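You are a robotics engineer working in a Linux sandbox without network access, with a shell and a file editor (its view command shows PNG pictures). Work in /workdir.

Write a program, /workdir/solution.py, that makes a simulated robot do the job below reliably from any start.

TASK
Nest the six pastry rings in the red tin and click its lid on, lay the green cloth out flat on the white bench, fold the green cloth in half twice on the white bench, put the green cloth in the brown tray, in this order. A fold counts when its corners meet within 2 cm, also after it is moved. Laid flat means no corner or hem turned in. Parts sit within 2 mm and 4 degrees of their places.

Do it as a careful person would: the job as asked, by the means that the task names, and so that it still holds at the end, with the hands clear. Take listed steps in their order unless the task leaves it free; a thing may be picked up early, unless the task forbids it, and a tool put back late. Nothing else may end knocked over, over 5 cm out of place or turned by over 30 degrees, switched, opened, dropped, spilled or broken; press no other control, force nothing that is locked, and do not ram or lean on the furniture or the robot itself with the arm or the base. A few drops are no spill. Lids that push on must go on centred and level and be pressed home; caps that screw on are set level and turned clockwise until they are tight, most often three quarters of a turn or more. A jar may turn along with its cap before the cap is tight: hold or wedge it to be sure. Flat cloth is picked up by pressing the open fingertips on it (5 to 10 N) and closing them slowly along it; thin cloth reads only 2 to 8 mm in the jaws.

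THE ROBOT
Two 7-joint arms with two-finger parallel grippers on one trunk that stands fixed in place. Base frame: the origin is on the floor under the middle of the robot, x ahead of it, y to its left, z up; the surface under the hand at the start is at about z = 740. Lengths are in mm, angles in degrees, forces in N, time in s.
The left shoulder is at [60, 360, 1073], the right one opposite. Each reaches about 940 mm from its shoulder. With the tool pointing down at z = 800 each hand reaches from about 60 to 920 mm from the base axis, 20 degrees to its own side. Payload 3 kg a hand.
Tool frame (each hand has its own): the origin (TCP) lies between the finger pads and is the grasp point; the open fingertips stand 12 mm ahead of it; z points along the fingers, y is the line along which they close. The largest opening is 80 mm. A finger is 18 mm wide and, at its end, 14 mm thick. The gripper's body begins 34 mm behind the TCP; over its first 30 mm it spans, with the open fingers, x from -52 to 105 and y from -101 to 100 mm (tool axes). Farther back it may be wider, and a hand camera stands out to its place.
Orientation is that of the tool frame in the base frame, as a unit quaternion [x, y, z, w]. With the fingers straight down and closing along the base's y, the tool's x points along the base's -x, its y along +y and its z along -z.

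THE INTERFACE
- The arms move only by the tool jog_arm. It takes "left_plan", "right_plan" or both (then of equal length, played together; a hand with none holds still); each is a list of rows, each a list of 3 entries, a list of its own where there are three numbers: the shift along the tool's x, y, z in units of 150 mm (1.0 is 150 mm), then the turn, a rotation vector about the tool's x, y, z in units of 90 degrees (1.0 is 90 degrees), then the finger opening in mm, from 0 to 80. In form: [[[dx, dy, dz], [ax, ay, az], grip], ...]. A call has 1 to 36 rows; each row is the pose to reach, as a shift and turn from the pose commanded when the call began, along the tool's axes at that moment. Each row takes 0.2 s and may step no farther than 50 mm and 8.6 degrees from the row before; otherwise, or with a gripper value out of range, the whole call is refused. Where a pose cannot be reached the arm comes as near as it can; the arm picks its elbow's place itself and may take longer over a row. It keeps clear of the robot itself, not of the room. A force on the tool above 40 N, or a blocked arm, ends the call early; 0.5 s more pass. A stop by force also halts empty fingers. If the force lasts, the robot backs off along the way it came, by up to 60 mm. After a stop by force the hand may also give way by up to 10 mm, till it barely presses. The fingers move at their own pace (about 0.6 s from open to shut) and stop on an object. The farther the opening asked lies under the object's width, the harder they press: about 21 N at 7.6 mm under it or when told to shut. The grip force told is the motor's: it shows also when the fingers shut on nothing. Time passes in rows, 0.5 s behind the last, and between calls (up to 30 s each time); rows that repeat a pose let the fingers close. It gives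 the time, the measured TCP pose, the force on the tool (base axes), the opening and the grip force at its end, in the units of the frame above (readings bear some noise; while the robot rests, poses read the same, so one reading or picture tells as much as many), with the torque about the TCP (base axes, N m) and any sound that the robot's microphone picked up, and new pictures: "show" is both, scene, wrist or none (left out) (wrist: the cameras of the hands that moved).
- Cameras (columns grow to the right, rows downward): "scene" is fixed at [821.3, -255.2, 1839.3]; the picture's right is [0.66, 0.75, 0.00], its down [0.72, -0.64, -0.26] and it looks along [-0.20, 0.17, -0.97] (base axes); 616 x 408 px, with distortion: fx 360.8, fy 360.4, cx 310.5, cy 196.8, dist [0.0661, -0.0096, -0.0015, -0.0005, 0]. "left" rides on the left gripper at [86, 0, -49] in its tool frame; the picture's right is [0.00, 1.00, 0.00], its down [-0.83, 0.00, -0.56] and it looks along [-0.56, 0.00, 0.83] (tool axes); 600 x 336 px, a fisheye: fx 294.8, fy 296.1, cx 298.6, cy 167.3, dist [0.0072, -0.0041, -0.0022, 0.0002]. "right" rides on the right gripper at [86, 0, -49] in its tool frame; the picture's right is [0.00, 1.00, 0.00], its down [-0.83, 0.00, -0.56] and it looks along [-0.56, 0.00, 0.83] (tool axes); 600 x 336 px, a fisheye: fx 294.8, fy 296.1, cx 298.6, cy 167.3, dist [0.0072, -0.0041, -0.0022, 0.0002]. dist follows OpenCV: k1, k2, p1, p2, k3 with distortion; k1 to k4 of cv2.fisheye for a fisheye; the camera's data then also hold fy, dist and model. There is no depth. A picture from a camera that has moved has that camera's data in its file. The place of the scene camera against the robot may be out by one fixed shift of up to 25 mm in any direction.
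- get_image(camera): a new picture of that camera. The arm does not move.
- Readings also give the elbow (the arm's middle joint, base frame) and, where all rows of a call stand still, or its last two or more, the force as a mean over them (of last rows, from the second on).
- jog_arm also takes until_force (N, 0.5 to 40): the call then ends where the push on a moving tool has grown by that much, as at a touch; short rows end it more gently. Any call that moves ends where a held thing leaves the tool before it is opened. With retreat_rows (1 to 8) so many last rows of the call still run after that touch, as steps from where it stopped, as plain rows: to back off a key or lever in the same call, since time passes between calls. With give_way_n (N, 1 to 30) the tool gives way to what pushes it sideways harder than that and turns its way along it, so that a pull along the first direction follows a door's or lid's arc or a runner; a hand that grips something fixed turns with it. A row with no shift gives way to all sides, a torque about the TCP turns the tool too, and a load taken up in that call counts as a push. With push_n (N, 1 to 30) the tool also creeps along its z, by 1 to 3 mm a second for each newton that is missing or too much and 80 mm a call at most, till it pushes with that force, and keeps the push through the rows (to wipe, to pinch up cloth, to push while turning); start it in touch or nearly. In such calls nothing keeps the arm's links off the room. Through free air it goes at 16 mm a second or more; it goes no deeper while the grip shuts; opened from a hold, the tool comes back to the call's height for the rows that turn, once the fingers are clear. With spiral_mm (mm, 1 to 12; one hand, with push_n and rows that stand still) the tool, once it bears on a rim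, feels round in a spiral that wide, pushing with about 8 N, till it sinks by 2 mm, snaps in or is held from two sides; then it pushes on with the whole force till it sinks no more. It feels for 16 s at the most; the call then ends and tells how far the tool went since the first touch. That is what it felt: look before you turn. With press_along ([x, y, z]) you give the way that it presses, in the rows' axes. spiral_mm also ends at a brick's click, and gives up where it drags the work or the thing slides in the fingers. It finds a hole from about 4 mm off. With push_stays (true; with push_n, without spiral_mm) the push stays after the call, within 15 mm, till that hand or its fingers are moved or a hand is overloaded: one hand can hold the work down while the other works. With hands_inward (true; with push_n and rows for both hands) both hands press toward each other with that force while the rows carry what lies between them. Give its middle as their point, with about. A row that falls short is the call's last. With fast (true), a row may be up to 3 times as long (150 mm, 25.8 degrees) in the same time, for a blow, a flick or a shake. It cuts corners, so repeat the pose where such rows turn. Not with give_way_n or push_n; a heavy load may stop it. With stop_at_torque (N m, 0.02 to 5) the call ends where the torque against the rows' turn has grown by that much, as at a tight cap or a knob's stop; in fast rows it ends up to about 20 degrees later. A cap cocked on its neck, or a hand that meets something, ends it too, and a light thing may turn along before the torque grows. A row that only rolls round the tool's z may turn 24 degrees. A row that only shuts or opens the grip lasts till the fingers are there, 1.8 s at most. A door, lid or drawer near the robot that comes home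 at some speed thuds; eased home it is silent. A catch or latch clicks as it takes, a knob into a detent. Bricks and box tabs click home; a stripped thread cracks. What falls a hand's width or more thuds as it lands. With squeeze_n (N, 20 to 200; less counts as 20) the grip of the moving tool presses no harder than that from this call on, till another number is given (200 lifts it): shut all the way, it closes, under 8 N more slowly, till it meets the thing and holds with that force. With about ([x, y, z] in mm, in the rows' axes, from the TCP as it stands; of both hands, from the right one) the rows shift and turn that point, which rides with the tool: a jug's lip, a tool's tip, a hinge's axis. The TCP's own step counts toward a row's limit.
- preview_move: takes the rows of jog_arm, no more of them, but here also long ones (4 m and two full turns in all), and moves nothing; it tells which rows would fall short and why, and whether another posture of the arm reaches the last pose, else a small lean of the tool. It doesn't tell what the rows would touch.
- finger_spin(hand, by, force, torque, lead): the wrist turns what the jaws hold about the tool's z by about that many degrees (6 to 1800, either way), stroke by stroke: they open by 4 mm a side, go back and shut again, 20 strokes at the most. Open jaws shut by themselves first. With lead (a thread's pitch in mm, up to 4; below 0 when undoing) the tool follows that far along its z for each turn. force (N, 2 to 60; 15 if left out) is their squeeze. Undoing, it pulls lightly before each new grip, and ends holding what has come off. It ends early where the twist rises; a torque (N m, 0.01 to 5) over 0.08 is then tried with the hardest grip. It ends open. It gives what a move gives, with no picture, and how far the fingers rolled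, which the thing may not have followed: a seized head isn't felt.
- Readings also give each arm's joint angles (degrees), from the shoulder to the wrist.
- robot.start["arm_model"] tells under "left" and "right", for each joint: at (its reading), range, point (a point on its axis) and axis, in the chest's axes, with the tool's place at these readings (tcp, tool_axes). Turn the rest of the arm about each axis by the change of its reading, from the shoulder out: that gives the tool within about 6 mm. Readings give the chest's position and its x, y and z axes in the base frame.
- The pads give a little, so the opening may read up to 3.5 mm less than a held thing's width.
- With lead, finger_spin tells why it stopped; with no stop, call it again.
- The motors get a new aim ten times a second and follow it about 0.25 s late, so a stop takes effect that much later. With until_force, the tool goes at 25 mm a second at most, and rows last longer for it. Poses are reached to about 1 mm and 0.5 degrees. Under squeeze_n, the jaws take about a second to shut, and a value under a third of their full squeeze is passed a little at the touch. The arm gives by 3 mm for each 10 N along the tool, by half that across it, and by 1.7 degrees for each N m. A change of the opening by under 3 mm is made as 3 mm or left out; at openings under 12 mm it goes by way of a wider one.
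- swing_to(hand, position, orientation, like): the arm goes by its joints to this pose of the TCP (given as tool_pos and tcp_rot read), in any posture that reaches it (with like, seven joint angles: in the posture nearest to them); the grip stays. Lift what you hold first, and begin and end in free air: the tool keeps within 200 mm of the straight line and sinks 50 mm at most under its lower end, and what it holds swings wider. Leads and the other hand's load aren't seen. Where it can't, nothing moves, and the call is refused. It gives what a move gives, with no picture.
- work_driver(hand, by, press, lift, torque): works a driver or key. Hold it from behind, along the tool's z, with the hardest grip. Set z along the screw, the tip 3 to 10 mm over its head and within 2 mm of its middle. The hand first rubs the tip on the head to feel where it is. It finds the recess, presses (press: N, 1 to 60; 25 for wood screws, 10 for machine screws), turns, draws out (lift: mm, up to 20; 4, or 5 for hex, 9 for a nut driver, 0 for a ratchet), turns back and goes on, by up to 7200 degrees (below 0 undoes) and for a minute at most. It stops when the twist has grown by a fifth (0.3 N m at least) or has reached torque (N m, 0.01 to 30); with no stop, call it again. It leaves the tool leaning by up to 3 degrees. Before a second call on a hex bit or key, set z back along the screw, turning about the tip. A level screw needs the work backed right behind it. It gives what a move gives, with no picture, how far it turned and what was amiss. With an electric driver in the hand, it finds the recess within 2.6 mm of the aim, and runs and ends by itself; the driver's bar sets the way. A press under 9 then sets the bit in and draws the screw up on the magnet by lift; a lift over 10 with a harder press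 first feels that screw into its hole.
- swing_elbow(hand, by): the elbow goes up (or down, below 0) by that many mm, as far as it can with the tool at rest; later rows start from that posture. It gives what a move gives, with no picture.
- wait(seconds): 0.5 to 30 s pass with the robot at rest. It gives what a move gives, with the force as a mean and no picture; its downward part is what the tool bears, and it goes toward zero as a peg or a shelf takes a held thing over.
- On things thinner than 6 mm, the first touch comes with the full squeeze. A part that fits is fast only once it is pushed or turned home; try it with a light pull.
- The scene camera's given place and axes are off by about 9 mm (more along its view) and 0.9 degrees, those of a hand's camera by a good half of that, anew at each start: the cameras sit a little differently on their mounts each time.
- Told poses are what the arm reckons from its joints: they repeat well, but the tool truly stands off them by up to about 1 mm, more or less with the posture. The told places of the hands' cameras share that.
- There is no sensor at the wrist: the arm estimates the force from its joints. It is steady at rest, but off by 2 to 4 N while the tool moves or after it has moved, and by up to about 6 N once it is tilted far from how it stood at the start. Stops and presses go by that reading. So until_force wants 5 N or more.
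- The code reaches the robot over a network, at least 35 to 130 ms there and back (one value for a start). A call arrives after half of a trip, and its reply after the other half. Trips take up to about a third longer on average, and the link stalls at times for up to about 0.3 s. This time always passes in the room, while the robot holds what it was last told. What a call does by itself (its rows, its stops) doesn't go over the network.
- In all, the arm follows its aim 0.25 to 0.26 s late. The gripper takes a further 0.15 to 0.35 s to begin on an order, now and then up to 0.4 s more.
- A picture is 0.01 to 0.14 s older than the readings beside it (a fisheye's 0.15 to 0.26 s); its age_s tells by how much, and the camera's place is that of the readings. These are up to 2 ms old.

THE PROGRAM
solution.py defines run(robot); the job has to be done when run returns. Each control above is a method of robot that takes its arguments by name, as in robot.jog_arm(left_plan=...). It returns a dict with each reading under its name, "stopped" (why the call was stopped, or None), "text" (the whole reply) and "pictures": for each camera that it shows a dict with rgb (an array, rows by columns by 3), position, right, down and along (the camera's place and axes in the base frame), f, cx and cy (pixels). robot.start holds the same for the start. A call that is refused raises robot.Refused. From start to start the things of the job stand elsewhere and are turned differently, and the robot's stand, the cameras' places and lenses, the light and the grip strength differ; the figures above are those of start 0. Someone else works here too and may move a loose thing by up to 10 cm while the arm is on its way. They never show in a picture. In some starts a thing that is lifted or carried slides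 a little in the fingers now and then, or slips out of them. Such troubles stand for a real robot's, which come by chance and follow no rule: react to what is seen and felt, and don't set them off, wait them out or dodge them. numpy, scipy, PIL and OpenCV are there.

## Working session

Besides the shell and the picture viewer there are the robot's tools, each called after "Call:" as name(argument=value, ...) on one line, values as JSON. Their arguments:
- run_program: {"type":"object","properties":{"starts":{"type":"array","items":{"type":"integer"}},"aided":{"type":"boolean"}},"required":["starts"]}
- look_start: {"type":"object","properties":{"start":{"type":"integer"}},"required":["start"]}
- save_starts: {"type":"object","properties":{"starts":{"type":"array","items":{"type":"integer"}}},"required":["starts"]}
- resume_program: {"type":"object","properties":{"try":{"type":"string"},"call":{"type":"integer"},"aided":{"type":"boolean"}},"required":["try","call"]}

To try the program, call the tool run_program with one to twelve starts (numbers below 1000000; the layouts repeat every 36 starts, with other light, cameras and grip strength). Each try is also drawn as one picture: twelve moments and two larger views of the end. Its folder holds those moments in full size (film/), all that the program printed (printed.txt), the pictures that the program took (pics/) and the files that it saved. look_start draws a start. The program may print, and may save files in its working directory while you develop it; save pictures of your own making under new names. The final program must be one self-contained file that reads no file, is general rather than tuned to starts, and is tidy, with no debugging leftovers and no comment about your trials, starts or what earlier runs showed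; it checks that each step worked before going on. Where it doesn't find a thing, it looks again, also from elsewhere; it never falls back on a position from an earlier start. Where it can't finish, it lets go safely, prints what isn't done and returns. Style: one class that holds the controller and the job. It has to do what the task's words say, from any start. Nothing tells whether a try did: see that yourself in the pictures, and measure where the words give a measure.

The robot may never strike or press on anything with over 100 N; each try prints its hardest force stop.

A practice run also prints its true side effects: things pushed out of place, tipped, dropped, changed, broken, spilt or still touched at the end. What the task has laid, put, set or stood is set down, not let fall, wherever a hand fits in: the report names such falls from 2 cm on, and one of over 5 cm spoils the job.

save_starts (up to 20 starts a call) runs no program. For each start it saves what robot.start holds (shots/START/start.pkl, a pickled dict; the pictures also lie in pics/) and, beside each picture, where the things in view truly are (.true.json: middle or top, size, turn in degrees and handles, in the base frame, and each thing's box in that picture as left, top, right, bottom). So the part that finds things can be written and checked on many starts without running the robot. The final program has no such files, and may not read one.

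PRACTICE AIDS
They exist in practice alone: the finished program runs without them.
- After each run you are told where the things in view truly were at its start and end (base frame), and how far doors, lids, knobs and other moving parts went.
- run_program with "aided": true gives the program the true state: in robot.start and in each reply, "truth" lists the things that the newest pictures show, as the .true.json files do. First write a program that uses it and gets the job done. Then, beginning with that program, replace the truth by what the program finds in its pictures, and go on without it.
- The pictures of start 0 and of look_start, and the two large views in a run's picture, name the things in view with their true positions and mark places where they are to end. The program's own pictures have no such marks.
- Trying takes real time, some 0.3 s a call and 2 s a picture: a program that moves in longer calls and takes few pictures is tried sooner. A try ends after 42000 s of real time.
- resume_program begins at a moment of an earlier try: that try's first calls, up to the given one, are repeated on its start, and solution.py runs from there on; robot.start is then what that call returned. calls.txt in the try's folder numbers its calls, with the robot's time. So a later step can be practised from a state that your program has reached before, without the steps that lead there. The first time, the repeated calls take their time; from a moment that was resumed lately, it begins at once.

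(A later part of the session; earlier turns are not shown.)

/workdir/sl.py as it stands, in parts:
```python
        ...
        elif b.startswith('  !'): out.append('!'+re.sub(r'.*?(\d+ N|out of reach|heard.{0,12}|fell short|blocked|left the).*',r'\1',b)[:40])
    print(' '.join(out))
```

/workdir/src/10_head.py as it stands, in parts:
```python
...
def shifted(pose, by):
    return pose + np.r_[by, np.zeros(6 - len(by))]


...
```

Call:
run_program(starts=[0,3,7,8,9,10,13,15,27,29,32,11], aided=true)

```text
start 0: the program ran to its end; ended at 1543 s after 754 calls; force stops 4, the hardest at 61 N; side effects: none; picture: runs/100_start0/film.png
truly, at the start (base frame, mm): red tin middle [758.0, 290.0, 750.0], turned 90.0 degrees; purple pastry ring middle [674.0, 141.0, 755.0], turned -95.0 degrees; green pastry ring middle [565.0, 266.0, 755.0], turned -78.0 degrees; yellow pastry ring middle [674.0, 215.0, 755.0], turned -176.0 degrees; orange pastry ring middle [638.0, 368.0, 755.0], turned 144.0 degrees; pink pastry ring middle [596.0, 96.0, 755.0], turned -117.0 degrees; teal pastry ring middle [813.0, 147.0, 755.0], turned 23.0 degrees; red tin lid middle [882.0, 378.0, 764.0], turned 97.0 degrees; green cloth middle [783.0, -54.0, 759.0], its own corners [[732.0, 77.0, 741.0], [824.0, 4.0, 741.0], [826.0, -106.0, 766.0], [685.0, -155.0, 741.0]], 25% lying open; white bench top [810.0, -10.0, 740.0], turned -90.0 degrees; shift tray top [670.0, -410.0, 744.0], turned -90.0 degrees; brown tray middle [670.0, -410.0, 755.0], turned -90.0 degrees
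truly, at the end (base frame, mm): red tin lid middle [730.0, 516.0, 774.0], turned -122.0 degrees; green cloth middle [674.0, 18.0, 742.0], its own corners [[844.0, 271.0, 746.0], [490.0, 257.0, 744.0], [506.0, -235.0, 741.0], [858.0, -217.0, 747.0]], 99% lying open; white bench top [810.0, -10.0, 740.0], turned -90.0 degrees; shift tray top [670.0, -410.0, 744.0], turned -90.0 degrees; brown tray middle [670.0, -410.0, 755.0], turned -90.0 degrees
RuntimeError: dev time limit

start 3: the program ran to its end; ended at 251 s after 141 calls; force stops 0; side effects: none; picture: runs/100_start3/film.png
truly, at the start (base frame, mm): red tin middle [410.0, 461.0, 750.0], turned -104.0 degrees; purple pastry ring middle [531.0, 240.0, 755.0], turned -14.0 degrees; green pastry ring middle [449.0, 291.0, 755.0], turned -79.0 degrees; yellow pastry ring middle [682.0, 118.0, 755.0], turned 57.0 degrees; orange pastry ring middle [556.0, 416.0, 755.0], turned -167.0 degrees; pink pastry ring middle [541.0, 111.0, 755.0], turned -13.0 degrees; teal pastry ring middle [413.0, 180.0, 755.0], turned -114.0 degrees; red tin lid middle [680.0, 442.0, 764.0], turned -102.0 degrees; green cloth middle [624.0, -99.0, 760.0], its own corners [[585.0, 38.0, 741.0], [671.0, -35.0, 741.0], [664.0, -166.0, 780.0], [544.0, -212.0, 741.0]], 30% lying open; white bench top [660.0, -60.0, 740.0], turned -90.0 degrees; shift tray top [520.0, -460.0, 744.0], turned -90.0 degrees
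truly, at the end (base frame, mm): red tin middle [410.0, 461.0, 750.0], turned -104.0 degrees; purple pastry ring middle [531.0, 240.0, 755.0], turned -14.0 degrees; green pastry ring middle [449.0, 291.0, 755.0], turned -79.0 degrees; yellow pastry ring middle [682.0, 118.0, 755.0], turned 57.0 degrees; orange pastry ring middle [556.0, 416.0, 755.0], turned -167.0 degrees; pink pastry ring middle [541.0, 111.0, 755.0], turned -13.0 degrees; teal pastry ring middle [435.0, 160.0, 755.0], turned -115.0 degrees; red tin lid middle [680.0, 442.0, 764.0], turned -102.0 degrees; green cloth middle [624.0, -99.0, 760.0], its own corners [[585.0, 38.0, 741.0], [671.0, -35.0, 741.0], [664.0, -166.0, 780.0], [544.0, -212.0, 741.0]], 30% lying open; white bench top [660.0, -60.0, 740.0], turned -90.0 degrees; shift tray top [520.0, -460.0, 744.0], turned -90.0 degrees; brown tray middle [520.0, -460.0, 755.0], turned -90.0 degrees
Not done: nesting the rings and closing the tin, because the teal ring has shifted in the fingers.
Not done: folding the cloth and putting it in the tray.
end [[0,0,1],[86,-73,1],[79,-204,40],[-41,-250,1]] at [585.  38.] nn 134 all 253 top 74

start 7: the program ran to its end; ended at 1503 s after 1049 calls; force stops 0; side effects: none; picture: runs/100_start7/film.png
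truly, at the start (base frame, mm): red tin middle [467.0, 439.0, 750.0], turned -100.0 degrees; purple pastry ring middle [671.0, 264.0, 755.0], turned -150.0 degrees; green pastry ring middle [576.0, 283.0, 755.0], turned -144.0 degrees; yellow pastry ring middle [625.0, 416.0, 755.0], turned 69.0 degrees; orange pastry ring middle [705.0, 96.0, 755.0], turned -164.0 degrees; pink pastry ring middle [576.0, 138.0, 755.0], turned -168.0 degrees; teal pastry ring middle [650.0, 33.0, 755.0], turned -154.0 degrees; red tin lid middle [809.0, 29.0, 764.0], turned 109.0 degrees; green cloth middle [728.0, -131.0, 760.0], its own corners [[640.0, -26.0, 741.0], [753.0, -59.0, 741.0], [776.0, -117.0, 766.0], [741.0, -220.0, 761.0]], 23% lying open; white bench top [760.0, -110.0, 740.0], turned -90.0 degrees; shift tray top [620.0, -510.0, 744.0], turned -90.0 degrees; brown tray middle [620.0, -510.0, 755.0], turned -90.0 degrees
truly, at the end (base frame, mm): red tin middle [732.0, 416.0, 750.0], turned -100.0 degrees; red tin lid middle [732.0, 416.0, 774.0], turned -103.0 degrees; green cloth middle [587.0, 24.0, 761.0], its own corners [[510.0, 122.0, 750.0], [586.0, 11.0, 741.0], [600.0, -80.0, 741.0], [565.0, -22.0, 747.0]], 16% lying open; white bench top [760.0, -110.0, 740.0], turned -90.0 degrees; shift tray top [620.0, -510.0, 744.0], turned -90.0 degrees
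RuntimeError: dev time limit

start 8: the program ran to its end; ended at 1529 s after 707 calls; force stops 6, the hardest at 180 N; side effects: none; picture: runs/100_start8/film.png
truly, at the start (base frame, mm): red tin middle [446.0, 350.0, 750.0], turned -89.0 degrees; purple pastry ring middle [483.0, 218.0, 755.0], turned -175.0 degrees; green pastry ring middle [335.0, 204.0, 755.0], turned -122.0 degrees; yellow pastry ring middle [364.0, 282.0, 755.0], turned -171.0 degrees; orange pastry ring middle [395.0, 98.0, 755.0], turned 82.0 degrees; pink pastry ring middle [564.0, -20.0, 755.0], turned 43.0 degrees; teal pastry ring middle [269.0, -36.0, 755.0], turned 161.0 degrees; red tin lid middle [586.0, 234.0, 764.0], turned -155.0 degrees; green cloth middle [456.0, -120.0, 761.0], its own corners [[361.0, -23.0, 741.0], [478.0, -52.0, 741.0], [509.0, -163.0, 788.0], [399.0, -263.0, 747.0]], 26% lying open; white bench top [560.0, -110.0, 740.0], turned -90.0 degrees; shift tray top [420.0, -510.0, 744.0], turned -90.0 degrees; brown tray middle [420.0, -510.0, 755.0], turned -90.0 degrees
truly, at the end (base frame, mm): red tin middle [730.0, 417.0, 750.0], turned -88.0 degrees; red tin lid middle [730.0, 417.0, 774.0], turned -141.0 degrees; green cloth middle [612.0, -30.0, 745.0], its own corners [[679.0, 191.0, 766.0], [481.0, 180.0, 756.0], [458.0, -229.0, 777.0], [665.0, -211.0, 770.0]], 68% lying open; white bench top [560.0, -110.0, 740.0], turned -90.0 degrees; brown tray middle [420.0, -510.0, 755.0], turned -90.0 degrees
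RuntimeError: dev time limit

start 9: the program ran to its end; ended at 1548 s after 963 calls; force stops 0; side effects: none; picture: runs/100_start9/film.png
truly, at the start (base frame, mm): red tin middle [922.0, 373.0, 750.0], turned 150.0 degrees; purple pastry ring middle [511.0, 472.0, 755.0], turned 4.0 degrees; green pastry ring middle [828.0, 218.0, 755.0], turned 160.0 degrees; yellow pastry ring middle [466.0, 135.0, 755.0], turned -158.0 degrees; orange pastry ring middle [748.0, 121.0, 755.0], turned 99.0 degrees; pink pastry ring middle [642.0, 156.0, 755.0], turned 58.0 degrees; teal pastry ring middle [693.0, 474.0, 755.0], turned -18.0 degrees; red tin lid middle [646.0, 303.0, 764.0], turned 32.0 degrees; green cloth middle [699.0, -52.0, 760.0], its own corners [[619.0, 57.0, 741.0], [721.0, 20.0, 741.0], [744.0, -80.0, 764.0], [663.0, -74.0, 767.0]], 22% lying open; white bench top [760.0, -10.0, 740.0], turned -90.0 degrees; shift tray top [620.0, -410.0, 744.0], turned -90.0 degrees; brown tray middle [620.0, -410.0, 755.0], turned -90.0 degrees
truly, at the end (base frame, mm): red tin middle [730.0, 518.0, 750.0], turned 149.0 degrees; red tin lid middle [730.0, 518.0, 774.0], turned -141.0 degrees; green cloth middle [503.0, 60.0, 748.0], its own corners [[456.0, 347.0, 757.0], [650.0, 230.0, 743.0], [541.0, -137.0, 741.0], [620.0, -92.0, 741.0]], 44% lying open; white bench top [760.0, -10.0, 740.0], turned -90.0 degrees; shift tray top [620.0, -410.0, 744.0], turned -90.0 degrees; brown tray middle [620.0, -410.0, 755.0], turned -90.0 degrees
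RuntimeError: dev time limit

start 10: the program ran to its end; ended at 826 s after 463 calls; force stops 1, the hardest at 100 N; side effects: none; picture: runs/100_start10/film.png
truly, at the start (base frame, mm): red tin middle [551.0, 470.0, 750.0], turned -122.0 degrees; purple pastry ring middle [628.0, 270.0, 755.0], turned -3.0 degrees; green pastry ring middle [460.0, 323.0, 755.0], turned -12.0 degrees; yellow pastry ring middle [695.0, 429.0, 755.0], turned -149.0 degrees; orange pastry ring middle [437.0, 407.0, 755.0], turned 13.0 degrees; pink pastry ring middle [432.0, 206.0, 755.0], turned -92.0 degrees; teal pastry ring middle [380.0, 103.0, 755.0], turned -109.0 degrees; red tin lid middle [745.0, 139.0, 764.0], turned 72.0 degrees; green cloth middle [676.0, -127.0, 759.0], its own corners [[654.0, 5.0, 741.0], [734.0, -82.0, 741.0], [723.0, -146.0, 759.0], [554.0, -208.0, 743.0]], 24% lying open; white bench top [710.0, -60.0, 740.0], turned -90.0 degrees; shift tray top [570.0, -460.0, 744.0], turned -90.0 degrees
truly, at the end (base frame, mm): red tin middle [552.0, 471.0, 750.0], turned -122.0 degrees; red tin lid middle [552.0, 471.0, 774.0], turned 103.0 degrees; green cloth middle [571.0, -471.0, 747.0], its own corners [[692.0, -392.0, 759.0], [698.0, -398.0, 760.0], [697.0, -407.0, 761.0], [696.0, -395.0, 745.0]], 26% lying open; white bench top [710.0, -60.0, 740.0], turned -90.0 degrees; shift tray top [570.0, -461.0, 744.0], turned -90.0 degrees; brown tray middle [570.0, -461.0, 755.0], turned -90.0 degrees
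end [[-4,3,19],[2,-3,20],[1,-12,21],[0,0,5]] at [ 696. -395.] nn 15 all 20 top 21

start 13: the program ran to its end; ended at 1508 s after 1513 calls; force stops 0; side effects: none; picture: runs/100_start13/film.png
truly, at the start (base frame, mm): red tin middle [552.0, 267.0, 750.0], turned -86.0 degrees; purple pastry ring middle [359.0, 139.0, 755.0], turned 85.0 degrees; green pastry ring middle [378.0, 453.0, 755.0], turned -133.0 degrees; yellow pastry ring middle [385.0, 217.0, 755.0], turned -120.0 degrees; orange pastry ring middle [421.0, 323.0, 755.0], turned -135.0 degrees; pink pastry ring middle [271.0, 297.0, 755.0], turned -45.0 degrees; teal pastry ring middle [390.0, 37.0, 755.0], turned -25.0 degrees; red tin lid middle [582.0, 120.0, 764.0], turned -158.0 degrees; green cloth middle [523.0, -53.0, 763.0], its own corners [[457.0, 52.0, 741.0], [571.0, 1.0, 741.0], [593.0, -65.0, 772.0], [444.0, -88.0, 796.0]], 20% lying open; white bench top [610.0, -60.0, 740.0], turned -90.0 degrees; shift tray top [470.0, -460.0, 744.0], turned -90.0 degrees
truly, at the end (base frame, mm): red tin middle [732.0, 468.0, 750.0], turned -86.0 degrees; red tin lid middle [732.0, 468.0, 774.0], turned -144.0 degrees; green cloth middle [588.0, 10.0, 743.0], its own corners [[754.0, 258.0, 741.0], [495.0, 243.0, 755.0], [511.0, -224.0, 756.0], [726.0, -206.0, 741.0]], 81% lying open; white bench top [610.0, -60.0, 740.0], turned -90.0 degrees; shift tray top [470.0, -460.0, 744.0], turned -90.0 degrees
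RuntimeError: dev time limit

start 15: the program ran to its end; ended at 861 s after 474 calls; force stops 0; side effects: none; picture: runs/100_start15/film.png
truly, at the start (base frame, mm): red tin middle [717.0, 61.0, 750.0], turned 152.0 degrees; purple pastry ring middle [536.0, 80.0, 755.0], turned -14.0 degrees; green pastry ring middle [472.0, 219.0, 755.0], turned -96.0 degrees; yellow pastry ring middle [711.0, 278.0, 755.0], turned 52.0 degrees; orange pastry ring middle [563.0, 301.0, 755.0], turned -107.0 degrees; pink pastry ring middle [423.0, -26.0, 755.0], turned -73.0 degrees; teal pastry ring middle [396.0, 114.0, 755.0], turned -160.0 degrees; red tin lid middle [426.0, 412.0, 764.0], turned 113.0 degrees; green cloth middle [608.0, -130.0, 759.0], its own corners [[577.0, 5.0, 741.0], [658.0, -74.0, 741.0], [642.0, -168.0, 766.0], [517.0, -236.0, 741.0]], 25% lying open; white bench top [660.0, -110.0, 740.0], turned -90.0 degrees; shift tray top [520.0, -510.0, 744.0], turned -90.0 degrees; brown tray middle [520.0, -510.0, 755.0], turned -90.0 degrees
truly, at the end (base frame, mm): red tin middle [719.0, 61.0, 750.0], turned 153.0 degrees; red tin lid middle [719.0, 61.0, 774.0], turned 80.0 degrees; green cloth middle [496.0, -546.0, 748.0], its own corners [[618.0, -461.0, 749.0], [609.0, -449.0, 748.0], [603.0, -464.0, 751.0], [620.0, -463.0, 745.0]], 25% lying open; white bench top [660.0, -110.0, 740.0], turned -90.0 degrees; shift tray top [521.0, -510.0, 744.0], turned -90.0 degrees; brown tray middle [521.0, -510.0, 755.0], turned -90.0 degrees
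end [[-2,2,9],[-11,14,8],[-17,-1,11],[0,0,5]] at [ 620. -463.] nn 15 all 18 top 29

start 27: the program ran to its end; ended at 1523 s after 715 calls; force stops 1, the hardest at 40 N; side effects: shift tray was pushed out of place; picture: runs/100_start27/film.png
truly, at the start (base frame, mm): red tin middle [520.0, 266.0, 750.0], turned -20.0 degrees; purple pastry ring middle [623.0, 287.0, 755.0], turned 5.0 degrees; green pastry ring middle [376.0, 263.0, 755.0], turned -68.0 degrees; yellow pastry ring middle [446.0, 399.0, 755.0], turned -130.0 degrees; orange pastry ring middle [666.0, 416.0, 755.0], turned 42.0 degrees; pink pastry ring middle [537.0, 479.0, 755.0], turned 57.0 degrees; teal pastry ring middle [602.0, 146.0, 755.0], turned 48.0 degrees; red tin lid middle [747.0, 204.0, 764.0], turned -171.0 degrees; green cloth middle [585.0, -75.0, 760.0], its own corners [[497.0, 20.0, 741.0], [618.0, -23.0, 741.0], [642.0, -65.0, 760.0], [501.0, -171.0, 742.0]], 22% lying open; white bench top [660.0, -10.0, 740.0], turned -90.0 degrees; shift tray top [520.0, -410.0, 744.0], turned -90.0 degrees; brown tray middle [520.0, -410.0, 755.0], turned -90.0 degrees
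truly, at the end (base frame, mm): red tin middle [729.0, 519.0, 750.0], turned -20.0 degrees; red tin lid middle [729.0, 519.0, 774.0], turned -173.0 degrees; green cloth middle [746.0, -253.0, 748.0], its own corners [[662.0, -138.0, 753.0], [672.0, -126.0, 747.0], [671.0, -126.0, 752.0], [652.0, -137.0, 750.0]], 26% lying open; white bench top [660.0, -10.0, 740.0], turned -90.0 degrees; shift tray top [721.0, -229.0, 744.0], turned 3.0 degrees; brown tray middle [721.0, -229.0, 755.0], turned 3.0 degrees
RuntimeError: dev time limit

start 29: the program ran to its end; ended at 1548 s after 715 calls; force stops 1, the hardest at 40 N; side effects: none; picture: runs/100_start29/film.png
truly, at the start (base frame, mm): red tin middle [688.0, 227.0, 750.0], turned 86.0 degrees; purple pastry ring middle [662.0, 561.0, 755.0], turned -71.0 degrees; green pastry ring middle [334.0, 392.0, 755.0], turned 96.0 degrees; yellow pastry ring middle [457.0, 358.0, 755.0], turned 174.0 degrees; orange pastry ring middle [329.0, 123.0, 755.0], turned 46.0 degrees; pink pastry ring middle [360.0, 457.0, 755.0], turned 30.0 degrees; teal pastry ring middle [408.0, 249.0, 755.0], turned -74.0 degrees; red tin lid middle [698.0, 421.0, 764.0], turned 34.0 degrees; green cloth middle [489.0, 3.0, 763.0], its own corners [[417.0, 110.0, 741.0], [538.0, 64.0, 741.0], [563.0, 5.0, 765.0], [398.0, -8.0, 800.0]], 20% lying open; white bench top [610.0, 40.0, 740.0], turned -90.0 degrees; shift tray top [470.0, -360.0, 744.0], turned -90.0 degrees; brown tray middle [470.0, -360.0, 755.0], turned -90.0 degrees
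truly, at the end (base frame, mm): red tin middle [731.0, 565.0, 750.0], turned 86.0 degrees; red tin lid middle [731.0, 565.0, 774.0], turned 16.0 degrees; green cloth middle [594.0, 75.0, 744.0], its own corners [[504.0, -163.0, 753.0], [722.0, -137.0, 769.0], [753.0, 317.0, 753.0], [523.0, 279.0, 757.0]], 79% lying open; white bench top [610.0, 40.0, 740.0], turned -90.0 degrees; shift tray top [470.0, -360.0, 744.0], turned -90.0 degrees; brown tray middle [470.0, -360.0, 755.0], turned -90.0 degrees
RuntimeError: dev time limit

start 32: the program ran to its end; ended at 1522 s after 729 calls; force stops 1, the hardest at 41 N; side effects: none; picture: runs/100_start32/film.png
truly, at the start (base frame, mm): red tin middle [625.0, 221.0, 750.0], turned -68.0 degrees; purple pastry ring middle [596.0, 68.0, 755.0], turned 8.0 degrees; green pastry ring middle [457.0, 199.0, 755.0], turned -23.0 degrees; yellow pastry ring middle [425.0, 345.0, 755.0], turned 176.0 degrees; orange pastry ring middle [516.0, 24.0, 755.0], turned -160.0 degrees; pink pastry ring middle [562.0, 342.0, 755.0], turned -117.0 degrees; teal pastry ring middle [820.0, 82.0, 755.0], turned 106.0 degrees; red tin lid middle [831.0, 212.0, 764.0], turned 76.0 degrees; green cloth middle [663.0, -116.0, 758.0], its own corners [[558.0, -31.0, 741.0], [666.0, -45.0, 741.0], [713.0, -120.0, 763.0], [613.0, -232.0, 741.0]], 26% lying open; white bench top [710.0, -110.0, 740.0], turned -90.0 degrees; shift tray top [570.0, -510.0, 744.0], turned -90.0 degrees; brown tray middle [570.0, -510.0, 755.0], turned -90.0 degrees
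truly, at the end (base frame, mm): red tin middle [732.0, 417.0, 750.0], turned -66.0 degrees; red tin lid middle [732.0, 417.0, 774.0], turned 66.0 degrees; green cloth middle [619.0, 11.0, 743.0], its own corners [[477.0, 269.0, 741.0], [802.0, 217.0, 766.0], [782.0, -239.0, 748.0], [455.0, -214.0, 758.0]], 92% lying open; white bench top [710.0, -110.0, 740.0], turned -90.0 degrees; shift tray top [570.0, -510.0, 744.0], turned -90.0 degrees; brown tray middle [570.0, -510.0, 755.0], turned -90.0 degrees
RuntimeError: dev time limit

start 11: the program ran to its end; ended at 1554 s after 764 calls; force stops 1, the hardest at 40 N; side effects: none; picture: runs/100_start11/film.png
truly, at the start (base frame, mm): red tin middle [445.0, 109.0, 750.0], turned 116.0 degrees; purple pastry ring middle [598.0, 158.0, 755.0], turned 89.0 degrees; green pastry ring middle [535.0, 517.0, 755.0], turned 68.0 degrees; yellow pastry ring middle [504.0, 224.0, 755.0], turned 92.0 degrees; orange pastry ring middle [500.0, 298.0, 755.0], turned 8.0 degrees; pink pastry ring middle [671.0, 216.0, 755.0], turned 167.0 degrees; teal pastry ring middle [572.0, 329.0, 755.0], turned -117.0 degrees; red tin lid middle [800.0, 67.0, 764.0], turned 158.0 degrees; green cloth middle [660.0, -33.0, 760.0], its own corners [[571.0, 58.0, 741.0], [693.0, 24.0, 741.0], [710.0, -38.0, 774.0], [582.0, -134.0, 751.0]], 22% lying open; white bench top [710.0, -10.0, 740.0], turned -90.0 degrees; shift tray top [570.0, -410.0, 744.0], turned -90.0 degrees; brown tray middle [570.0, -410.0, 755.0], turned -90.0 degrees
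truly, at the end (base frame, mm): red tin middle [730.0, 517.0, 750.0], turned 116.0 degrees; red tin lid middle [730.0, 517.0, 774.0], turned -64.0 degrees; green cloth middle [596.0, -5.0, 750.0], its own corners [[765.0, -72.0, 743.0], [418.0, -44.0, 741.0], [444.0, 61.0, 757.0], [753.0, 31.0, 762.0]], 23% lying open; white bench top [710.0, -10.0, 740.0], turned -90.0 degrees; shift tray top [570.0, -410.0, 744.0], turned -90.0 degrees
RuntimeError: dev time limit
```

```bash
cd /workdir
python3 sl.py 100_start0; python3 sl.py 100_start7; python3 sl.py 100_start8;  python3 sl.py 100_start9
```

```text
== runs/100_start0
!heard: snap 
284 p45 a44 none g7.6 tr g7.9 tl g2.9 S565 
417 p48 a94 [729 173] [ 526. -269] way 1 flaw 33  g2.5 g6.5 S432 
487 p54 a168 [504 290] [ 493 -201] way -1 flaw 6  g2.2 g2.5 S431 
MARK flat own [[466,246,743],[819,247,741],[823,-243,741],[476,-236,743]] nn 353 all 605 open 0.98 top 752 g2.5/2.5 !out of reach <fold_first the hands were held up> !out of reach !out of reach 
578 p61 a27 none g5.8 tl tl g7.2 tr g6.5 S452 tl g2.2 S496 
759 p66 a100 [812 127] [ 501 -217. ] way 1 flaw 34  g2.9 g11.2 S394 
828 p72 a140 [501 261] [ 488 -123] way -1 flaw 15  g2.5 g10.4 S334 
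890 p75 a148 [477 219] [ 469 -170] way -1 flaw 24  g2.5 g7.9 S332 
959 p78 a149 [817 221] [ 793 -259] way 1 flaw 8  g2.9 g2.2 S432 
MARK flat own [[845,270,746],[491,254,743],[512,-236,745],[862,-213,755]] nn 354 all 606 open 0.98 top 755 g2.9/0.0 <fold_first a pinch missed the cloth> !57 N 
1068 p87 a163 [507 268] [ 504. -220] way -1 flaw 12  g2.9 g2.5 S432 
MARK flat own [[828,276,746],[477,268,749],[467,-214,742],[821,-214,753]] nn 354 all 609 open 0.98 top 753 g2.5/0.0 <fold_first a pinch missed the cloth> !61 N 
1164 p95 a164 [490 281] [ 471 -201] way -1 flaw 12  g2.5 g2.9 S394 
1221 p98 a160 [815 275] [ 816 -212] way 1 flaw 6  g2.9 g2.2 S431 
MARK flat own [[845,272,747],[490,261,745],[505,-230,743],[857,-212,747]] nn 355 all 606 open 0.98 top 751 g2.9/0.0 <fold_first a pinch missed the cloth> !49 N 
1331 p107 a163 [508 276] [ 496 -214. ] way -1 flaw 9  g2.5 g2.9 S432 
MARK flat own [[823,277,746],[473,263,748],[472,-219,741],[823,-212,747]] nn 351 all 608 open 0.97 top 753 g2.9/0.0 <fold_first a pinch missed the cloth> !55 N 
1432 p115 a162 [487 281] [ 475. -209] way -1 flaw 12  g2.5 g2.9 S432 
1493 p118 a166 [819 269] [ 816 -217] way 1 flaw 8  g2.9 g2.2 S431
== runs/100_start7
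!left the !heard: snap 
384 p57 a39 none g7.7 tr g2.4 tl g2.4 S564 
494 p60 a99 [702 127] [ 465 -286] way 1 flaw 30  g2.1 g2.4 S413 
568 p66 a165 [448 270] [ 447 -223] way -1 flaw 10  g2.8 g2.4 S431 
633 p69 a165 [ 415. -239] [ 758 -258] way -1 flaw 13 SHORT  g2.4 g2.1 !blocked <stretch the hands were held up> <lay_by_edge the hands were held up> 
693 p72 a30 none g5.2 tr g3.5 tl g2.4 S564 
816 p75 a68 [459 358] [674 -38] way 1 flaw 51  g2.1 g2.8 S402 
965 p83 a152 [802 223] [ 796 -234. ] way 1 flaw 30 OVER g2.1 g3.1 S398 
1026 p86 a139 [ 494 -223] [ 812 -218] way -1 flaw 16 SHORT  !out of reach g2.4 !out of reach !out of reach !out of reach !out of reach !out of reach !out of reach <lay_by_edge a pinch missed the cloth> !out of reach !out of reach <trail the hands were held up> <lay_by_diagonal the hands were held up> !out of reach !out of reach !out of reach !out of reach 
1074 p89 a27 none !out of reach !out of reach !out of reach !out of reach !out of reach !out of reach !out of reach <take_anywhere a pinch missed the cloth> !out of reach !out of reach 
1086 p90 a25 none !out of reach !out of reach !out of reach !out of reach !out of reach !out of reach !out of reach <take_anywhere a pinch missed the cloth> !out of reach 
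1097 p91 a26 none !out of reach !out of reach !out of reach !out of reach !out of reach !out of reach !out of reach <take_anywhere a pinch missed the cloth> !out of reach !out of reach 
1107 p92 a24 none !out of reach !out of reach !out of reach !out of reach !out of reach !out of reach !out of reach <take_anywhere a pinch missed the cloth> !out of reach !out of reach 
1118 p93 a24 none !out of reach !out of reach !out of reach !out of reach !out of reach !out of reach !out of reach <take_anywhere a pinch missed the cloth> !out of reach !out of reach 
1129 p94 a24 none !out of reach !out of reach !out of reach !out of reach !out of reach !out of reach !out of reach <take_anywhere a pinch missed the cloth> !out of reach !out of reach 
1140 p95 a24 none !out of reach !out of reach !out of reach !out of reach !out of reach !out of reach !out of reach <take_anywhere a pinch missed the cloth> !out of reach !out of reach 
1150 p96 a24 none !out of reach !out of reach !out of reach !out of reach !out of reach !out of reach !out of reach <take_anywhere a pinch missed the cloth> !out of reach !out of reach 
1161 p97 a24 none !out of reach !out of reach !out of reach !out of reach !out of reach !out of reach !out of reach <take_anywhere a pinch missed the cloth> !out of reach !out of reach 
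1172 p98 a24 none !out of reach !out of reach !out of reach !out of reach !out of reach !out of reach !out of reach <take_anywhere a pinch missed the cloth> !out of reach !out of reach 
1182 p99 a24 none !out of reach !out of reach !out of reach !out of reach !out of reach !out of reach !out of reach <take_anywhere a pinch missed the cloth> !out of reach !out of reach 
1193 p100 a24 none !out of reach !out of reach !out of reach !out of reach !out of reach !out of reach !out of reach <take_anywhere a pinch missed the cloth> !out of reach !out of reach 
1204 p101 a24 none !out of reach !out of reach !out of reach !out of reach !out of reach !out of reach !out of reach <take_anywhere a pinch missed the cloth> !out of reach !out of reach 
1215 p102 a24 none !out of reach !out of reach !out of reach !out of reach !out of reach !out of reach !out of reach <take_anywhere a pinch missed the cloth> !out of reach !out of reach 
1226 p103 a24 none !out of reach !out of reach !out of reach !out of reach !out of reach !out of reach !out of reach <take_anywhere a pinch missed the cloth> !out of reach !out of reach 
1236 p104 a24 none !out of reach !out of reach !out of reach !out of reach !out of reach !out of reach !out of reach <take_anywhere a pinch missed the cloth> !out of reach !out of reach 
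1247 p105 a24 none !out of reach !out of reach !out of reach !out of reach !out of reach !out of reach !out of reach <take_anywhere a pinch missed the cloth> !out of reach !out of reach 
1258 p106 a24 none !out of reach !out of reach !out of reach !out of reach !out of reach !out of reach !out of reach <take_anywhere a pinch missed the cloth> !out of reach !out of reach 
1269 p107 a24 none !out of reach !out of reach !out of reach !out of reach !out of reach !out of reach !out of reach <take_anywhere a pinch missed the cloth> !out of reach !out of reach 
1280 p108 a24 none !out of reach !out of reach !out of reach !out of reach !out of reach !out of reach !out of reach <take_anywhere a pinch missed the cloth> !out of reach !out of reach 
1290 p109 a24 none !out of reach !out of reach !out of reach !out of reach !out of reach !out of reach !out of reach <take_anywhere a pinch missed the cloth> !out of reach !out of reach 
1301 p110 a24 none !out of reach !out of reach !out of reach !out of reach !out of reach !out of reach !out of reach <take_anywhere a pinch missed the cloth> !out of reach !out of reach 
1312 p111 a24 none !out of reach !out of reach !out of reach !out of reach !out of reach !out of reach !out of reach <take_anywhere a pinch missed the cloth> !out of reach !out of reach 
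1322 p112 a24 none !out of reach !out of reach !out of reach !out of reach !out of reach !out of reach !out of reach <take_anywhere a pinch missed the cloth> !out of reach !out of reach 
1333 p113 a24 none !out of reach !out of reach !out of reach !out of reach !out of reach !out of reach !out of reach <take_anywhere a pinch missed the cloth> !out of reach !out of reach 
1344 p114 a24 none !out of reach !out of reach !out of reach !out of reach !out of reach !out of reach !out of reach <take_anywhere a pinch missed the cloth> !out of reach !out of reach 
1355 p115 a24 none !out of reach !out of reach !out of reach !out of reach !out of reach !out of reach !out of reach <take_anywhere a pinch missed the cloth> !out of reach !out of reach 
1365 p116 a24 none !out of reach !out of reach !out of reach !out of reach !out of reach !out of reach !out of reach <take_anywhere a pinch missed the cloth> !out of reach !out of reach 
1376 p117 a24 none !out of reach !out of reach !out of reach !out of reach !out of reach !out of reach !out of reach <take_anywhere a pinch missed the cloth> !out of reach !out of reach 
1387 p118 a24 none !out of reach !out of reach !out of reach !out of reach !out of reach !out of reach !out of reach <take_anywhere a pinch missed the cloth> <spread the cloth does not come to lie flat> !out of reach !out of reach 
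1398 p119 a24 none !out of reach !out of reach !out of reach !out of reach !out of reach !out of reach !out of reach <take_anywhere a pinch missed the cloth> !out of reach !out of reach 
1409 p120 a24 none !out of reach !out of reach !out of reach !out of reach !out of reach !out of reach !out of reach <take_anywhere a pinch missed the cloth> !out of reach !out of reach 
1419 p121 a24 none !out of reach !out of reach !out of reach !out of reach !out of reach !out of reach !out of reach <take_anywhere a pinch missed the cloth> !out of reach !out of reach 
1430 p122 a24 none !out of reach !out of reach !out of reach !out of reach !out of reach !out of reach !out of reach <take_anywhere a pinch missed the cloth> !out of reach !out of reach 
1441 p123 a24 none !out of reach !out of reach !out of reach !out of reach !out of reach !out of reach !out of reach <take_anywhere a pinch missed the cloth> !out of reach !out of reach 
1452 p124 a24 none !out of reach !out of reach !out of reach !out of reach !out of reach !out of reach !out of reach <take_anywhere a pinch missed the cloth> !out of reach !out of reach 
1462 p125 a24 none !out of reach !out of reach !out of reach !out of reach !out of reach !out of reach !out of reach <take_anywhere a pinch missed the cloth> !out of reach !out of reach 
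1473 p126 a24 none !out of reach !out of reach !out of reach !out of reach !out of reach !out of reach !out of reach <take_anywhere a pinch missed the cloth> !out of reach !out of reach 
1484 p127 a24 none !out of reach !out of reach !out of reach !out of reach !out of reach !out of reach !out of reach <take_anywhere a pinch missed the cloth> !out of reach !out of reach 
1494 p128 a24 none !out of reach !out of reach !out of reach !out of reach !out of reach !out of reach !out of reach <take_anywhere a pinch missed the cloth>
== runs/100_start8
!heard: snap 
297 p48 a43 none !left the g8.5 tr g2.5 tl g3.2 S511 !137 N 
419 p51 a48 none g0.0 g7.1 tr g2.5 tl g2.5 S565 !180 N !176 N <lay the hands were held up> <lay_by_diagonal the hands were held up> 
539 p54 a52 none g2.3 tl g2.8 tr g3.0 S469 tl g7.8 S472 !145 N !40 N <lay the hands were held up> <lay_by_diagonal the hands were held up> 
693 p58 a49 none g4.8 tl g2.8 tr g3.9 S564 
820 p61 a98 [673 101] [ 424. -255] way 1 flaw 42  g2.1 g3.0 S371 
960 p68 a158 [469 271. ] [ 454 -195] way -1 flaw 16  g2.5 g6.2 S406 
1078 p72 a163 [419 243] [ 409 -230] way -1 flaw 24 OVER g2.8 !55 N g9.0 S412 
1144 p75 a135 [720 230] [ 741 -228] way 1 flaw 34  g7.4 g2.5 S398 
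1216 p79 a138 [484 187] [ 535 -280] way -1 flaw 38 OVER g3.0 g0.0 g3.2 S397 
1286 p82 a130 [504 288. ] [ 445 -186] way -1 flaw 33  g2.8 g0.0 g8.3 S402 
1438 p86 a150 [425 234] [ 413 -229] way -1 flaw 28 OVER g2.5 g2.8 S397 
1490 p89 a125 [ 453 -222] [ 713 -230] way -1 flaw 19 SHORT  g3.5 g2.8 !out of reach !out of reach <lay_by_edge the hands were held up> !out of reach !out of reach
== runs/100_start9
!heard: snap 
362 p47 a39 none g6.0 tl tl g2.4 tr g2.4 S443 tl g6.7 S407 tr g2.2 S496 
580 p53 a105 [754. 164] [ 489 -235] way 1 flaw 16  g2.4 g7.7 S432 
658 p59 a157 [444 235. ] [ 502 -259] way -1 flaw 10  g2.6 g1.9 S433 
752 p64 a170 [763 273] [420 255] way -1 flaw 11 SHORT  g2.4 g0.0 g3.1 !out of reach !out of reach <stretch the hands were held up> <lay_by_edge the hands were held up> 
819 p67 a48 none g5.5 tr g2.9 tl g2.6 S565 
942 p70 a97 [702 158] [ 480 -262] way 1 flaw 28  g2.4 S412 
1008 p76 a157 [795 254. ] [445 276] way -1 flaw 13 SHORT  g2.9 g2.4 !out of reach <stretch the hands were held up> <lay_by_edge the hands were held up> !out of reach !out of reach !out of reach 
1051 p79 a31 none !out of reach !out of reach !out of reach !out of reach !out of reach !out of reach !out of reach <take_anywhere a pinch missed the cloth> !out of reach !out of reach 
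1062 p80 a31 none !out of reach !out of reach !out of reach !out of reach !out of reach !out of reach !out of reach <take_anywhere a pinch missed the cloth> !out of reach !out of reach 
1073 p81 a31 none !out of reach !out of reach !out of reach !out of reach !out of reach !out of reach !out of reach <take_anywhere a pinch missed the cloth> !out of reach !out of reach 
1084 p82 a31 none !out of reach !out of reach !out of reach !out of reach !out of reach !out of reach !out of reach <take_anywhere a pinch missed the cloth> !out of reach !out of reach 
1094 p83 a31 none !out of reach !out of reach !out of reach !out of reach !out of reach !out of reach !out of reach <take_anywhere a pinch missed the cloth> !out of reach !out of reach 
1105 p84 a31 none !out of reach !out of reach !out of reach !out of reach !out of reach !out of reach !out of reach <take_anywhere a pinch missed the cloth> !out of reach !out of reach 
1116 p85 a31 none !out of reach !out of reach !out of reach !out of reach !out of reach !out of reach !out of reach <take_anywhere a pinch missed the cloth> !out of reach !out of reach 
1126 p86 a31 none !out of reach !out of reach !out of reach !out of reach !out of reach !out of reach !out of reach <take_anywhere a pinch missed the cloth> !out of reach !out of reach 
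1137 p87 a31 none !out of reach !out of reach !out of reach !out of reach !out of reach !out of reach !out of reach <take_anywhere a pinch missed the cloth> !out of reach !out of reach 
1147 p88 a31 none !out of reach !out of reach !out of reach !out of reach !out of reach !out of reach !out of reach <take_anywhere a pinch missed the cloth> !out of reach !out of reach 
1158 p89 a31 none !out of reach !out of reach !out of reach !out of reach !out of reach !out of reach !out of reach <take_anywhere a pinch missed the cloth> !out of reach !out of reach 
1169 p90 a31 none !out of reach !out of reach !out of reach !out of reach !out of reach !out of reach !out of reach <take_anywhere a pinch missed the cloth> !out of reach !out of reach 
1180 p91 a31 none !out of reach !out of reach !out of reach !out of reach !out of reach !out of reach !out of reach <take_anywhere a pinch missed the cloth> !out of reach !out of reach 
1191 p92 a31 none !out of reach !out of reach !out of reach !out of reach !out of reach !out of reach !out of reach <take_anywhere a pinch missed the cloth> !out of reach !out of reach 
1201 p93 a31 none !out of reach !out of reach !out of reach !out of reach !out of reach !out of reach !out of reach <take_anywhere a pinch missed the cloth> !out of reach !out of reach 
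1212 p94 a31 none !out of reach !out of reach !out of reach !out of reach !out of reach !out of reach !out of reach <take_anywhere a pinch missed the cloth> !out of reach !out of reach 
1222 p95 a31 none !out of reach !out of reach !out of reach !out of reach !out of reach !out of reach !out of reach <take_anywhere a pinch missed the cloth> !out of reach !out of reach 
1233 p96 a31 none !out of reach !out of reach !out of reach !out of reach !out of reach !out of reach !out of reach <take_anywhere a pinch missed the cloth> !out of reach !out of reach 
1244 p97 a31 none !out of reach !out of reach !out of reach !out of reach !out of reach !out of reach !out of reach <take_anywhere a pinch missed the cloth> !out of reach !out of reach 
1254 p98 a31 none !out of reach !out of reach !out of reach !out of reach !out of reach !out of reach !out of reach <take_anywhere a pinch missed the cloth> !out of reach !out of reach 
1265 p99 a31 none !out of reach !out of reach !out of reach !out of reach !out of reach !out of reach !out of reach <take_anywhere a pinch missed the cloth> !out of reach !out of reach 
1276 p100 a31 none !out of reach !out of reach !out of reach !out of reach !out of reach !out of reach !out of reach <take_anywhere a pinch missed the cloth> !out of reach !out of reach 
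1287 p101 a31 none !out of reach !out of reach !out of reach !out of reach !out of reach !out of reach !out of reach <take_anywhere a pinch missed the cloth> !out of reach !out of reach 
1298 p102 a31 none !out of reach !out of reach !out of reach !out of reach !out of reach !out of reach !out of reach <take_anywhere a pinch missed the cloth> !out of reach !out of reach 
1309 p103 a31 none !out of reach !out of reach !out of reach !out of reach !out of reach !out of reach !out of reach <take_anywhere a pinch missed the cloth> !out of reach !out of reach 
1319 p104 a31 none !out of reach !out of reach !out of reach !out of reach !out of reach !out of reach !out of reach <take_anywhere a pinch missed the cloth> !out of reach !out of reach 
1330 p105 a31 none !out of reach !out of reach !out of reach !out of reach !out of reach !out of reach !out of reach <take_anywhere a pinch missed the cloth> !out of reach !out of reach 
1341 p106 a31 none !out of reach !out of reach !out of reach !out of reach !out of reach !out of reach !out of reach <take_anywhere a pinch missed the cloth> !out of reach !out of reach 
1351 p107 a31 none !out of reach !out of reach !out of reach !out of reach !out of reach !out of reach !out of reach <take_anywhere a pinch missed the cloth> !out of reach !out of reach 
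1362 p108 a31 none !out of reach !out of reach !out of reach !out of reach !out of reach !out of reach !out of reach <take_anywhere a pinch missed the cloth> !out of reach !out of reach 
1372 p109 a31 none !out of reach !out of reach !out of reach !out of reach !out of reach !out of reach !out of reach <take_anywhere a pinch missed the cloth> 
1395 p110 a32 none g5.3 tr tr g2.9 tl g2.9 S426 tr g2.4 S509 <spread the cloth does not come to lie flat>
```

```bash
cd /workdir && python3 - <<'E'
s=open('sl.py').read()
s=s.replace("    print(' '.join(out))","""    txt=' '.join(out).replace('!out of reach','!R').replace('the hands were held up','HELD').replace('a pinch missed the cloth','MISS').replace('the cloth slipped','SLIP')
    txt=re.sub(r'(!R )+','!R ',txt); lines=[]; prev=''; n=0
    for l in txt.split('\\n'):
        key=re.sub(r'[\\d.]+','',l).strip()
        if key==prev and 'MISS' in l: n+=1; continue
        if n: lines.append(f'  (x{n})'); n=0
        prev=key; lines.append(l)
    print('\\n'.join(lines)+(f' (x{n})' if n else ''))""")
open('sl.py','w').write(s)
E
for k in 10 11 13 15 27 29 32; do python3 sl.py 100_start$k; done
```

```text
== runs/100_start10
!left the !100 N !heard: snap 
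381 p65 a40 none g6.5 tr g2.0 tl g2.4 S564 
504 p68 a99 [406 311] [695 -58] way 1 flaw 21  g2.6 g2.4 S412 
MARK flat own [[444,251,747],[787,236,741],[788,-245,747],[434,-238,745]] nn 354 all 604 open 0.96 top 757 g2.4/2.4 
MARK fold1 [798. 196.] T-L [-18.   5.   3.] own2 [440. 210.] T-L [ 5. -6. 17.] own3 nn 19 g4.1/7.5 
MARK fold2 [[-2,-4,13],[5,6,14],[13,4,16],[0,0,1]] at [457. 214.] nn 13 all 20 top 16 g6.5 
MARK stowed [[-3,-3,19],[3,2,20],[12,-1,21],[0,0,5]] at [ 662. -120.] nn 15 all 20 top 21 
MARK end [[-4,3,19],[2,-3,20],[1,-12,21],[0,0,5]] at [ 696. -395.] nn 15 all 20 top 21
== runs/100_start11
!40 N !heard: snap 
324 p45 a38 none g4.1 tr g2.6 tl g2.9 S565 
441 p48 a97 [687 135] [ 456 -264] way 1 flaw 42  g0.0 g2.9 g3.4 S396 
522 p54 a149 [468 298] [ 476 -191] way -1 flaw 16  g2.4 g2.4 S430 
597 p58 a167 [766 239] [422 264. ] way -1 flaw 20 SHORT  g3.1 g2.4 !R <stretch HELD> <lay_by_edge HELD> 
646 p61 a34 none g8.4 tl tl g2.9 tr g6.7 S563 
798 p65 a77 [678 189] [ 411. -166] way 1 flaw 54  g2.4 g2.4 S432 
913 p73 a170 [792 264] [ 815. -217] way 1 flaw 15 OVER g2.6 g0.0 g9.6 S430 
993 p76 a146 [481 260] [ 463 -225] way -1 flaw 15  g2.9 g0.0 g3.1 S411 
1068 p79 a141 [723 261] [ 697. -214] way 1 flaw 16  g2.4 g2.2 S430 
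1141 p83 a171 [443 238] [ 443 -240] way -1 flaw 13 OVER g2.6 g0.0 g2.6 S409 !R 
1213 p89 a136 [731 248] [469 277] way -1 flaw 15 SHORT  !R <lay_by_edge MISS> !R 
1247 p94 a136 [470 279] [ 447 -203] way -1 flaw 31  g2.6 g2.4 S430 !R 
1316 p100 a166 [742 247] [420 264. ] way -1 flaw 13 SHORT  !R <lay_by_edge MISS> !R 
MARK flat own [[754,-237,741],[420,-208,741],[418,269,752],[759,243,753]] nn 342 all 607 open 0.95 top 753 !R <fold_first the hands did not get to the cloth> !R 
1363 p109 a166 [760 244. ] [ 754 -239] way 1 flaw 12  g2.9 g9.4 S432 !R 
1429 p115 a165 [450. 284] [ 468. -208] way -1 flaw 8  <lay_by_edge the cloth has been moved> 
1449 p119 a168 [450 283] [ 441 -205. ] way -1 flaw 13  g2.6 g2.2 S431 
1508 p123 a168 [767 239] [421 263] way -1 flaw 11 SHORT  g2.6 g2.4 !R <stretch HELD> <lay_by_edge HELD>
== runs/100_start13
!heard: snap 
334 p49 a35 none g4.4 tl tl g2.5 tr g7.1 S494 
474 p53 a88 [668 158] [ 456 -236] way 1 flaw 42  g2.1 S395 
585 p61 a151 [794 241] [ 766. -235.] way 1 flaw 30 OVER g2.3 g2.5 S432 
654 p64 a143 [754 255] [462 234] way -1 flaw 28 SHORT  !R <lay_by_edge MISS> !R 
679 p70 a58 none !R <take_anywhere MISS> !R 
  (x33)
1225 p206 a101 none !R <take_anywhere MISS> <spread the cloth does not come to lie flat> !R 
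1246 p210 a101 none !R <take_anywhere MISS> !R 
  (x13)
1500 p294 a108 none !R <take_anywhere MISS>
== runs/100_start15
!heard: snap 
323 p50 a42 none g3.1 tr g2.0 tl g2.3 S565 
441 p53 a97 [433 339. ] [701 -55] way 1 flaw 41  g2.3 S434 
501 p59 a165 [446 251] [ 437 -239] way -1 flaw 9  g2.3 g2.3 S431 
MARK flat own [[408,227,745],[757,237,741],[763,-258,741],[414,-251,745]] nn 349 all 601 open 0.97 top 751 g2.0/2.3 
MARK fold1 [727. 227.] T-L [13. -5.  1.] own1 [388. 200.] T-L [ 4.  1. 12.] own3 nn 14 g3.9/3.5 
MARK fold2 [[-2,-1,6],[-18,-8,3],[-12,-14,6],[0,0,1]] at [390. 205.] nn 9 all 20 top 15 g3.9 g3.1 g7.0 
MARK stowed [[-3,-1,9],[-16,-10,8],[0,-17,11],[0,0,5]] at [ 567. -142.] nn 16 all 19 top 36 
MARK end [[-2,2,9],[-11,14,8],[-17,-1,11],[0,0,5]] at [ 620. -463.] nn 15 all 18 top 29
== runs/100_start27
!heard: snap 
331 p47 a39 none g6.8 !left the <trail SLIP> <lay_by_diagonal SLIP> 
354 p48 a39 none g8.4 tr g8.1 tl S564 
497 p51 a84 [667. 126] [ 425 -251] way 1 flaw 28  g2.2 S432 
604 p58 a171 [776 257] [ 762 -229] way 1 flaw 10 OVER g2.0 g2.6 S432 
669 p61 a148 [493 262] [ 489 -214] way -1 flaw 26  g2.0 g2.0 S412 
MARK flat own [[436,-228,741],[773,-177,753],[726,305,748],[375,257,741]] nn 354 all 607 open 0.99 top 761 g2.4/0.0 <fold_first MISS> 
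773 p69 a168 [387 269] [ 434. -213] way -1 flaw 16  g2.6 g1.5 S432 
832 p72 a174 [762 271] [ 760 -216] way 1 flaw 18  g2.6 g2.2 S433 
907 p76 a170 [ 440 -239] [ 788 -219] way -1 flaw 11 SHORT  g2.6 g0.0 g3.1 !R <stretch HELD> <lay_by_edge HELD> !R 
983 p79 a36 none g3.3 tr g2.2 tl g2.2 S545 
1108 p82 a97 [450 374] [696 -40] way 1 flaw 47  g2.4 !40 N S431 
1189 p88 a166 [447. 265] [ 435 -224] way -1 flaw 9  g2.6 g2.4 S432 
MARK flat own [[763,-234,742],[419,-216,750],[419,270,747],[770,256,744]] nn 351 all 610 open 0.97 top 753 g2.0/2.4 
MARK fold1 [743. 214.] T-L [-8. -5.  5.] own0 [393. 180.] T-L [11.  4. 10.] own1 nn 15 g4.0/3.3 
MARK fold2 [[5,2,7],[18,8,4],[19,9,7],[0,0,3]] at [386. 176.] nn 7 all 21 top 18 g7.9 g3.1 g2.9
== runs/100_start29
!heard: snap 
306 p47 a34 none !left the g21.4 tl tl g3.1 tr g2.4 S565 !40 N 
450 p51 a93 [685 178] [ 448 -195] way 1 flaw 44  g0.0 g2.0 g6.1 S378 
538 p57 a141 [482 324. ] [ 510 -154] way -1 flaw 10  g2.4 g2.4 S430 
659 p62 a169 [410 307] [ 411 -179. ] way -1 flaw 12 OVER g2.4 g2.0 S433 
721 p66 a146 [ 425 -164] [ 733 -176. ] way -1 flaw 18 SHORT  g2.4 g2.4 !R <lay_by_edge HELD> !R 
770 p69 a144 [730 279] [ 717 -205] way 1 flaw 15  g3.1 g2.7 S432 
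839 p73 a146 [810 296] [ 778 -180] way 1 flaw 11 OVER g3.1 g4.1 S431 
904 p76 a131 [ 481 -176] [ 764 -152] way -1 flaw 17 SHORT  !R g2.4 !R <lay_by_edge MISS> !R <trail HELD> <lay_by_diagonal HELD> !R 
960 p79 a54 none !R <take_anywhere MISS> !R 
973 p80 a48 none g2.0 tr tr g3.4 tl g2.4 S535 
1110 p84 a91 [452 418] [664 46] way 1 flaw 28  g2.4 g3.4 S380 
1186 p90 a138 [ 454 -161] [ 799 -153. ] way -1 flaw 8 SHORT  g2.4 g1.7 !R <stretch HELD> <lay_by_edge HELD> !R 
1244 p93 a33 none g7.8 tr tr g1.7 tl S531 
1376 p97 a93 [450 410] [654 63] way 1 flaw 16  g2.4 g6.1 S381 
1494 p104 a158 [763 289. ] [ 777. -165] way 1 flaw 28 OVER g2.4 g2.0 S407
== runs/100_start32
!heard: snap 
320 p52 a44 none g6.7 tr g6.3 tl g2.3 S380 tr g2.3 S446 tl g6.7 S425 tr g7.2 S512 
570 p58 a92 [420 259] [ 656 -112] way 1 flaw 31  g2.5 g5.8 S390 
628 p64 a153 [467 254] [ 441 -199] way -1 flaw 20  g2.5 g2.3 S393 
682 p68 a159 [436 237] [ 407 -226. ] way -1 flaw 21  g2.3 g5.9 S396 
755 p72 a158 [740 222] [ 749 -245] way 1 flaw 16  g2.5 g7.0 S407 
870 p77 a152 [690 298] [ 756 -154] way 1 flaw 18 OVER g2.7 g3.8 S383 
926 p80 a139 [748 261] [ 732 -228. ] way 1 flaw 18  g2.5 g2.0 S431 
986 p84 a161 [786 240] [451 232] way -1 flaw 11 SHORT  g2.5 g6.7 !R <stretch HELD> <lay_by_edge HELD> 
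1042 p87 a34 none g4.1 tr tr g7.6 tl g2.2 S541 !41 N 
1178 p91 a93 [699 136] [ 437 -255] way 1 flaw 26  g2.7 g2.5 S410 
1282 p99 a164 [778 240] [ 781 -240] way 1 flaw 15 OVER g2.5 g2.0 S431 
1347 p102 a142 [474 238] [ 474 -243] way -1 flaw 21  g5.6 g3.4 S431 
1418 p105 a133 [677 222. ] [ 678 -244] way 1 flaw 34  g2.7 g4.9 S409
```

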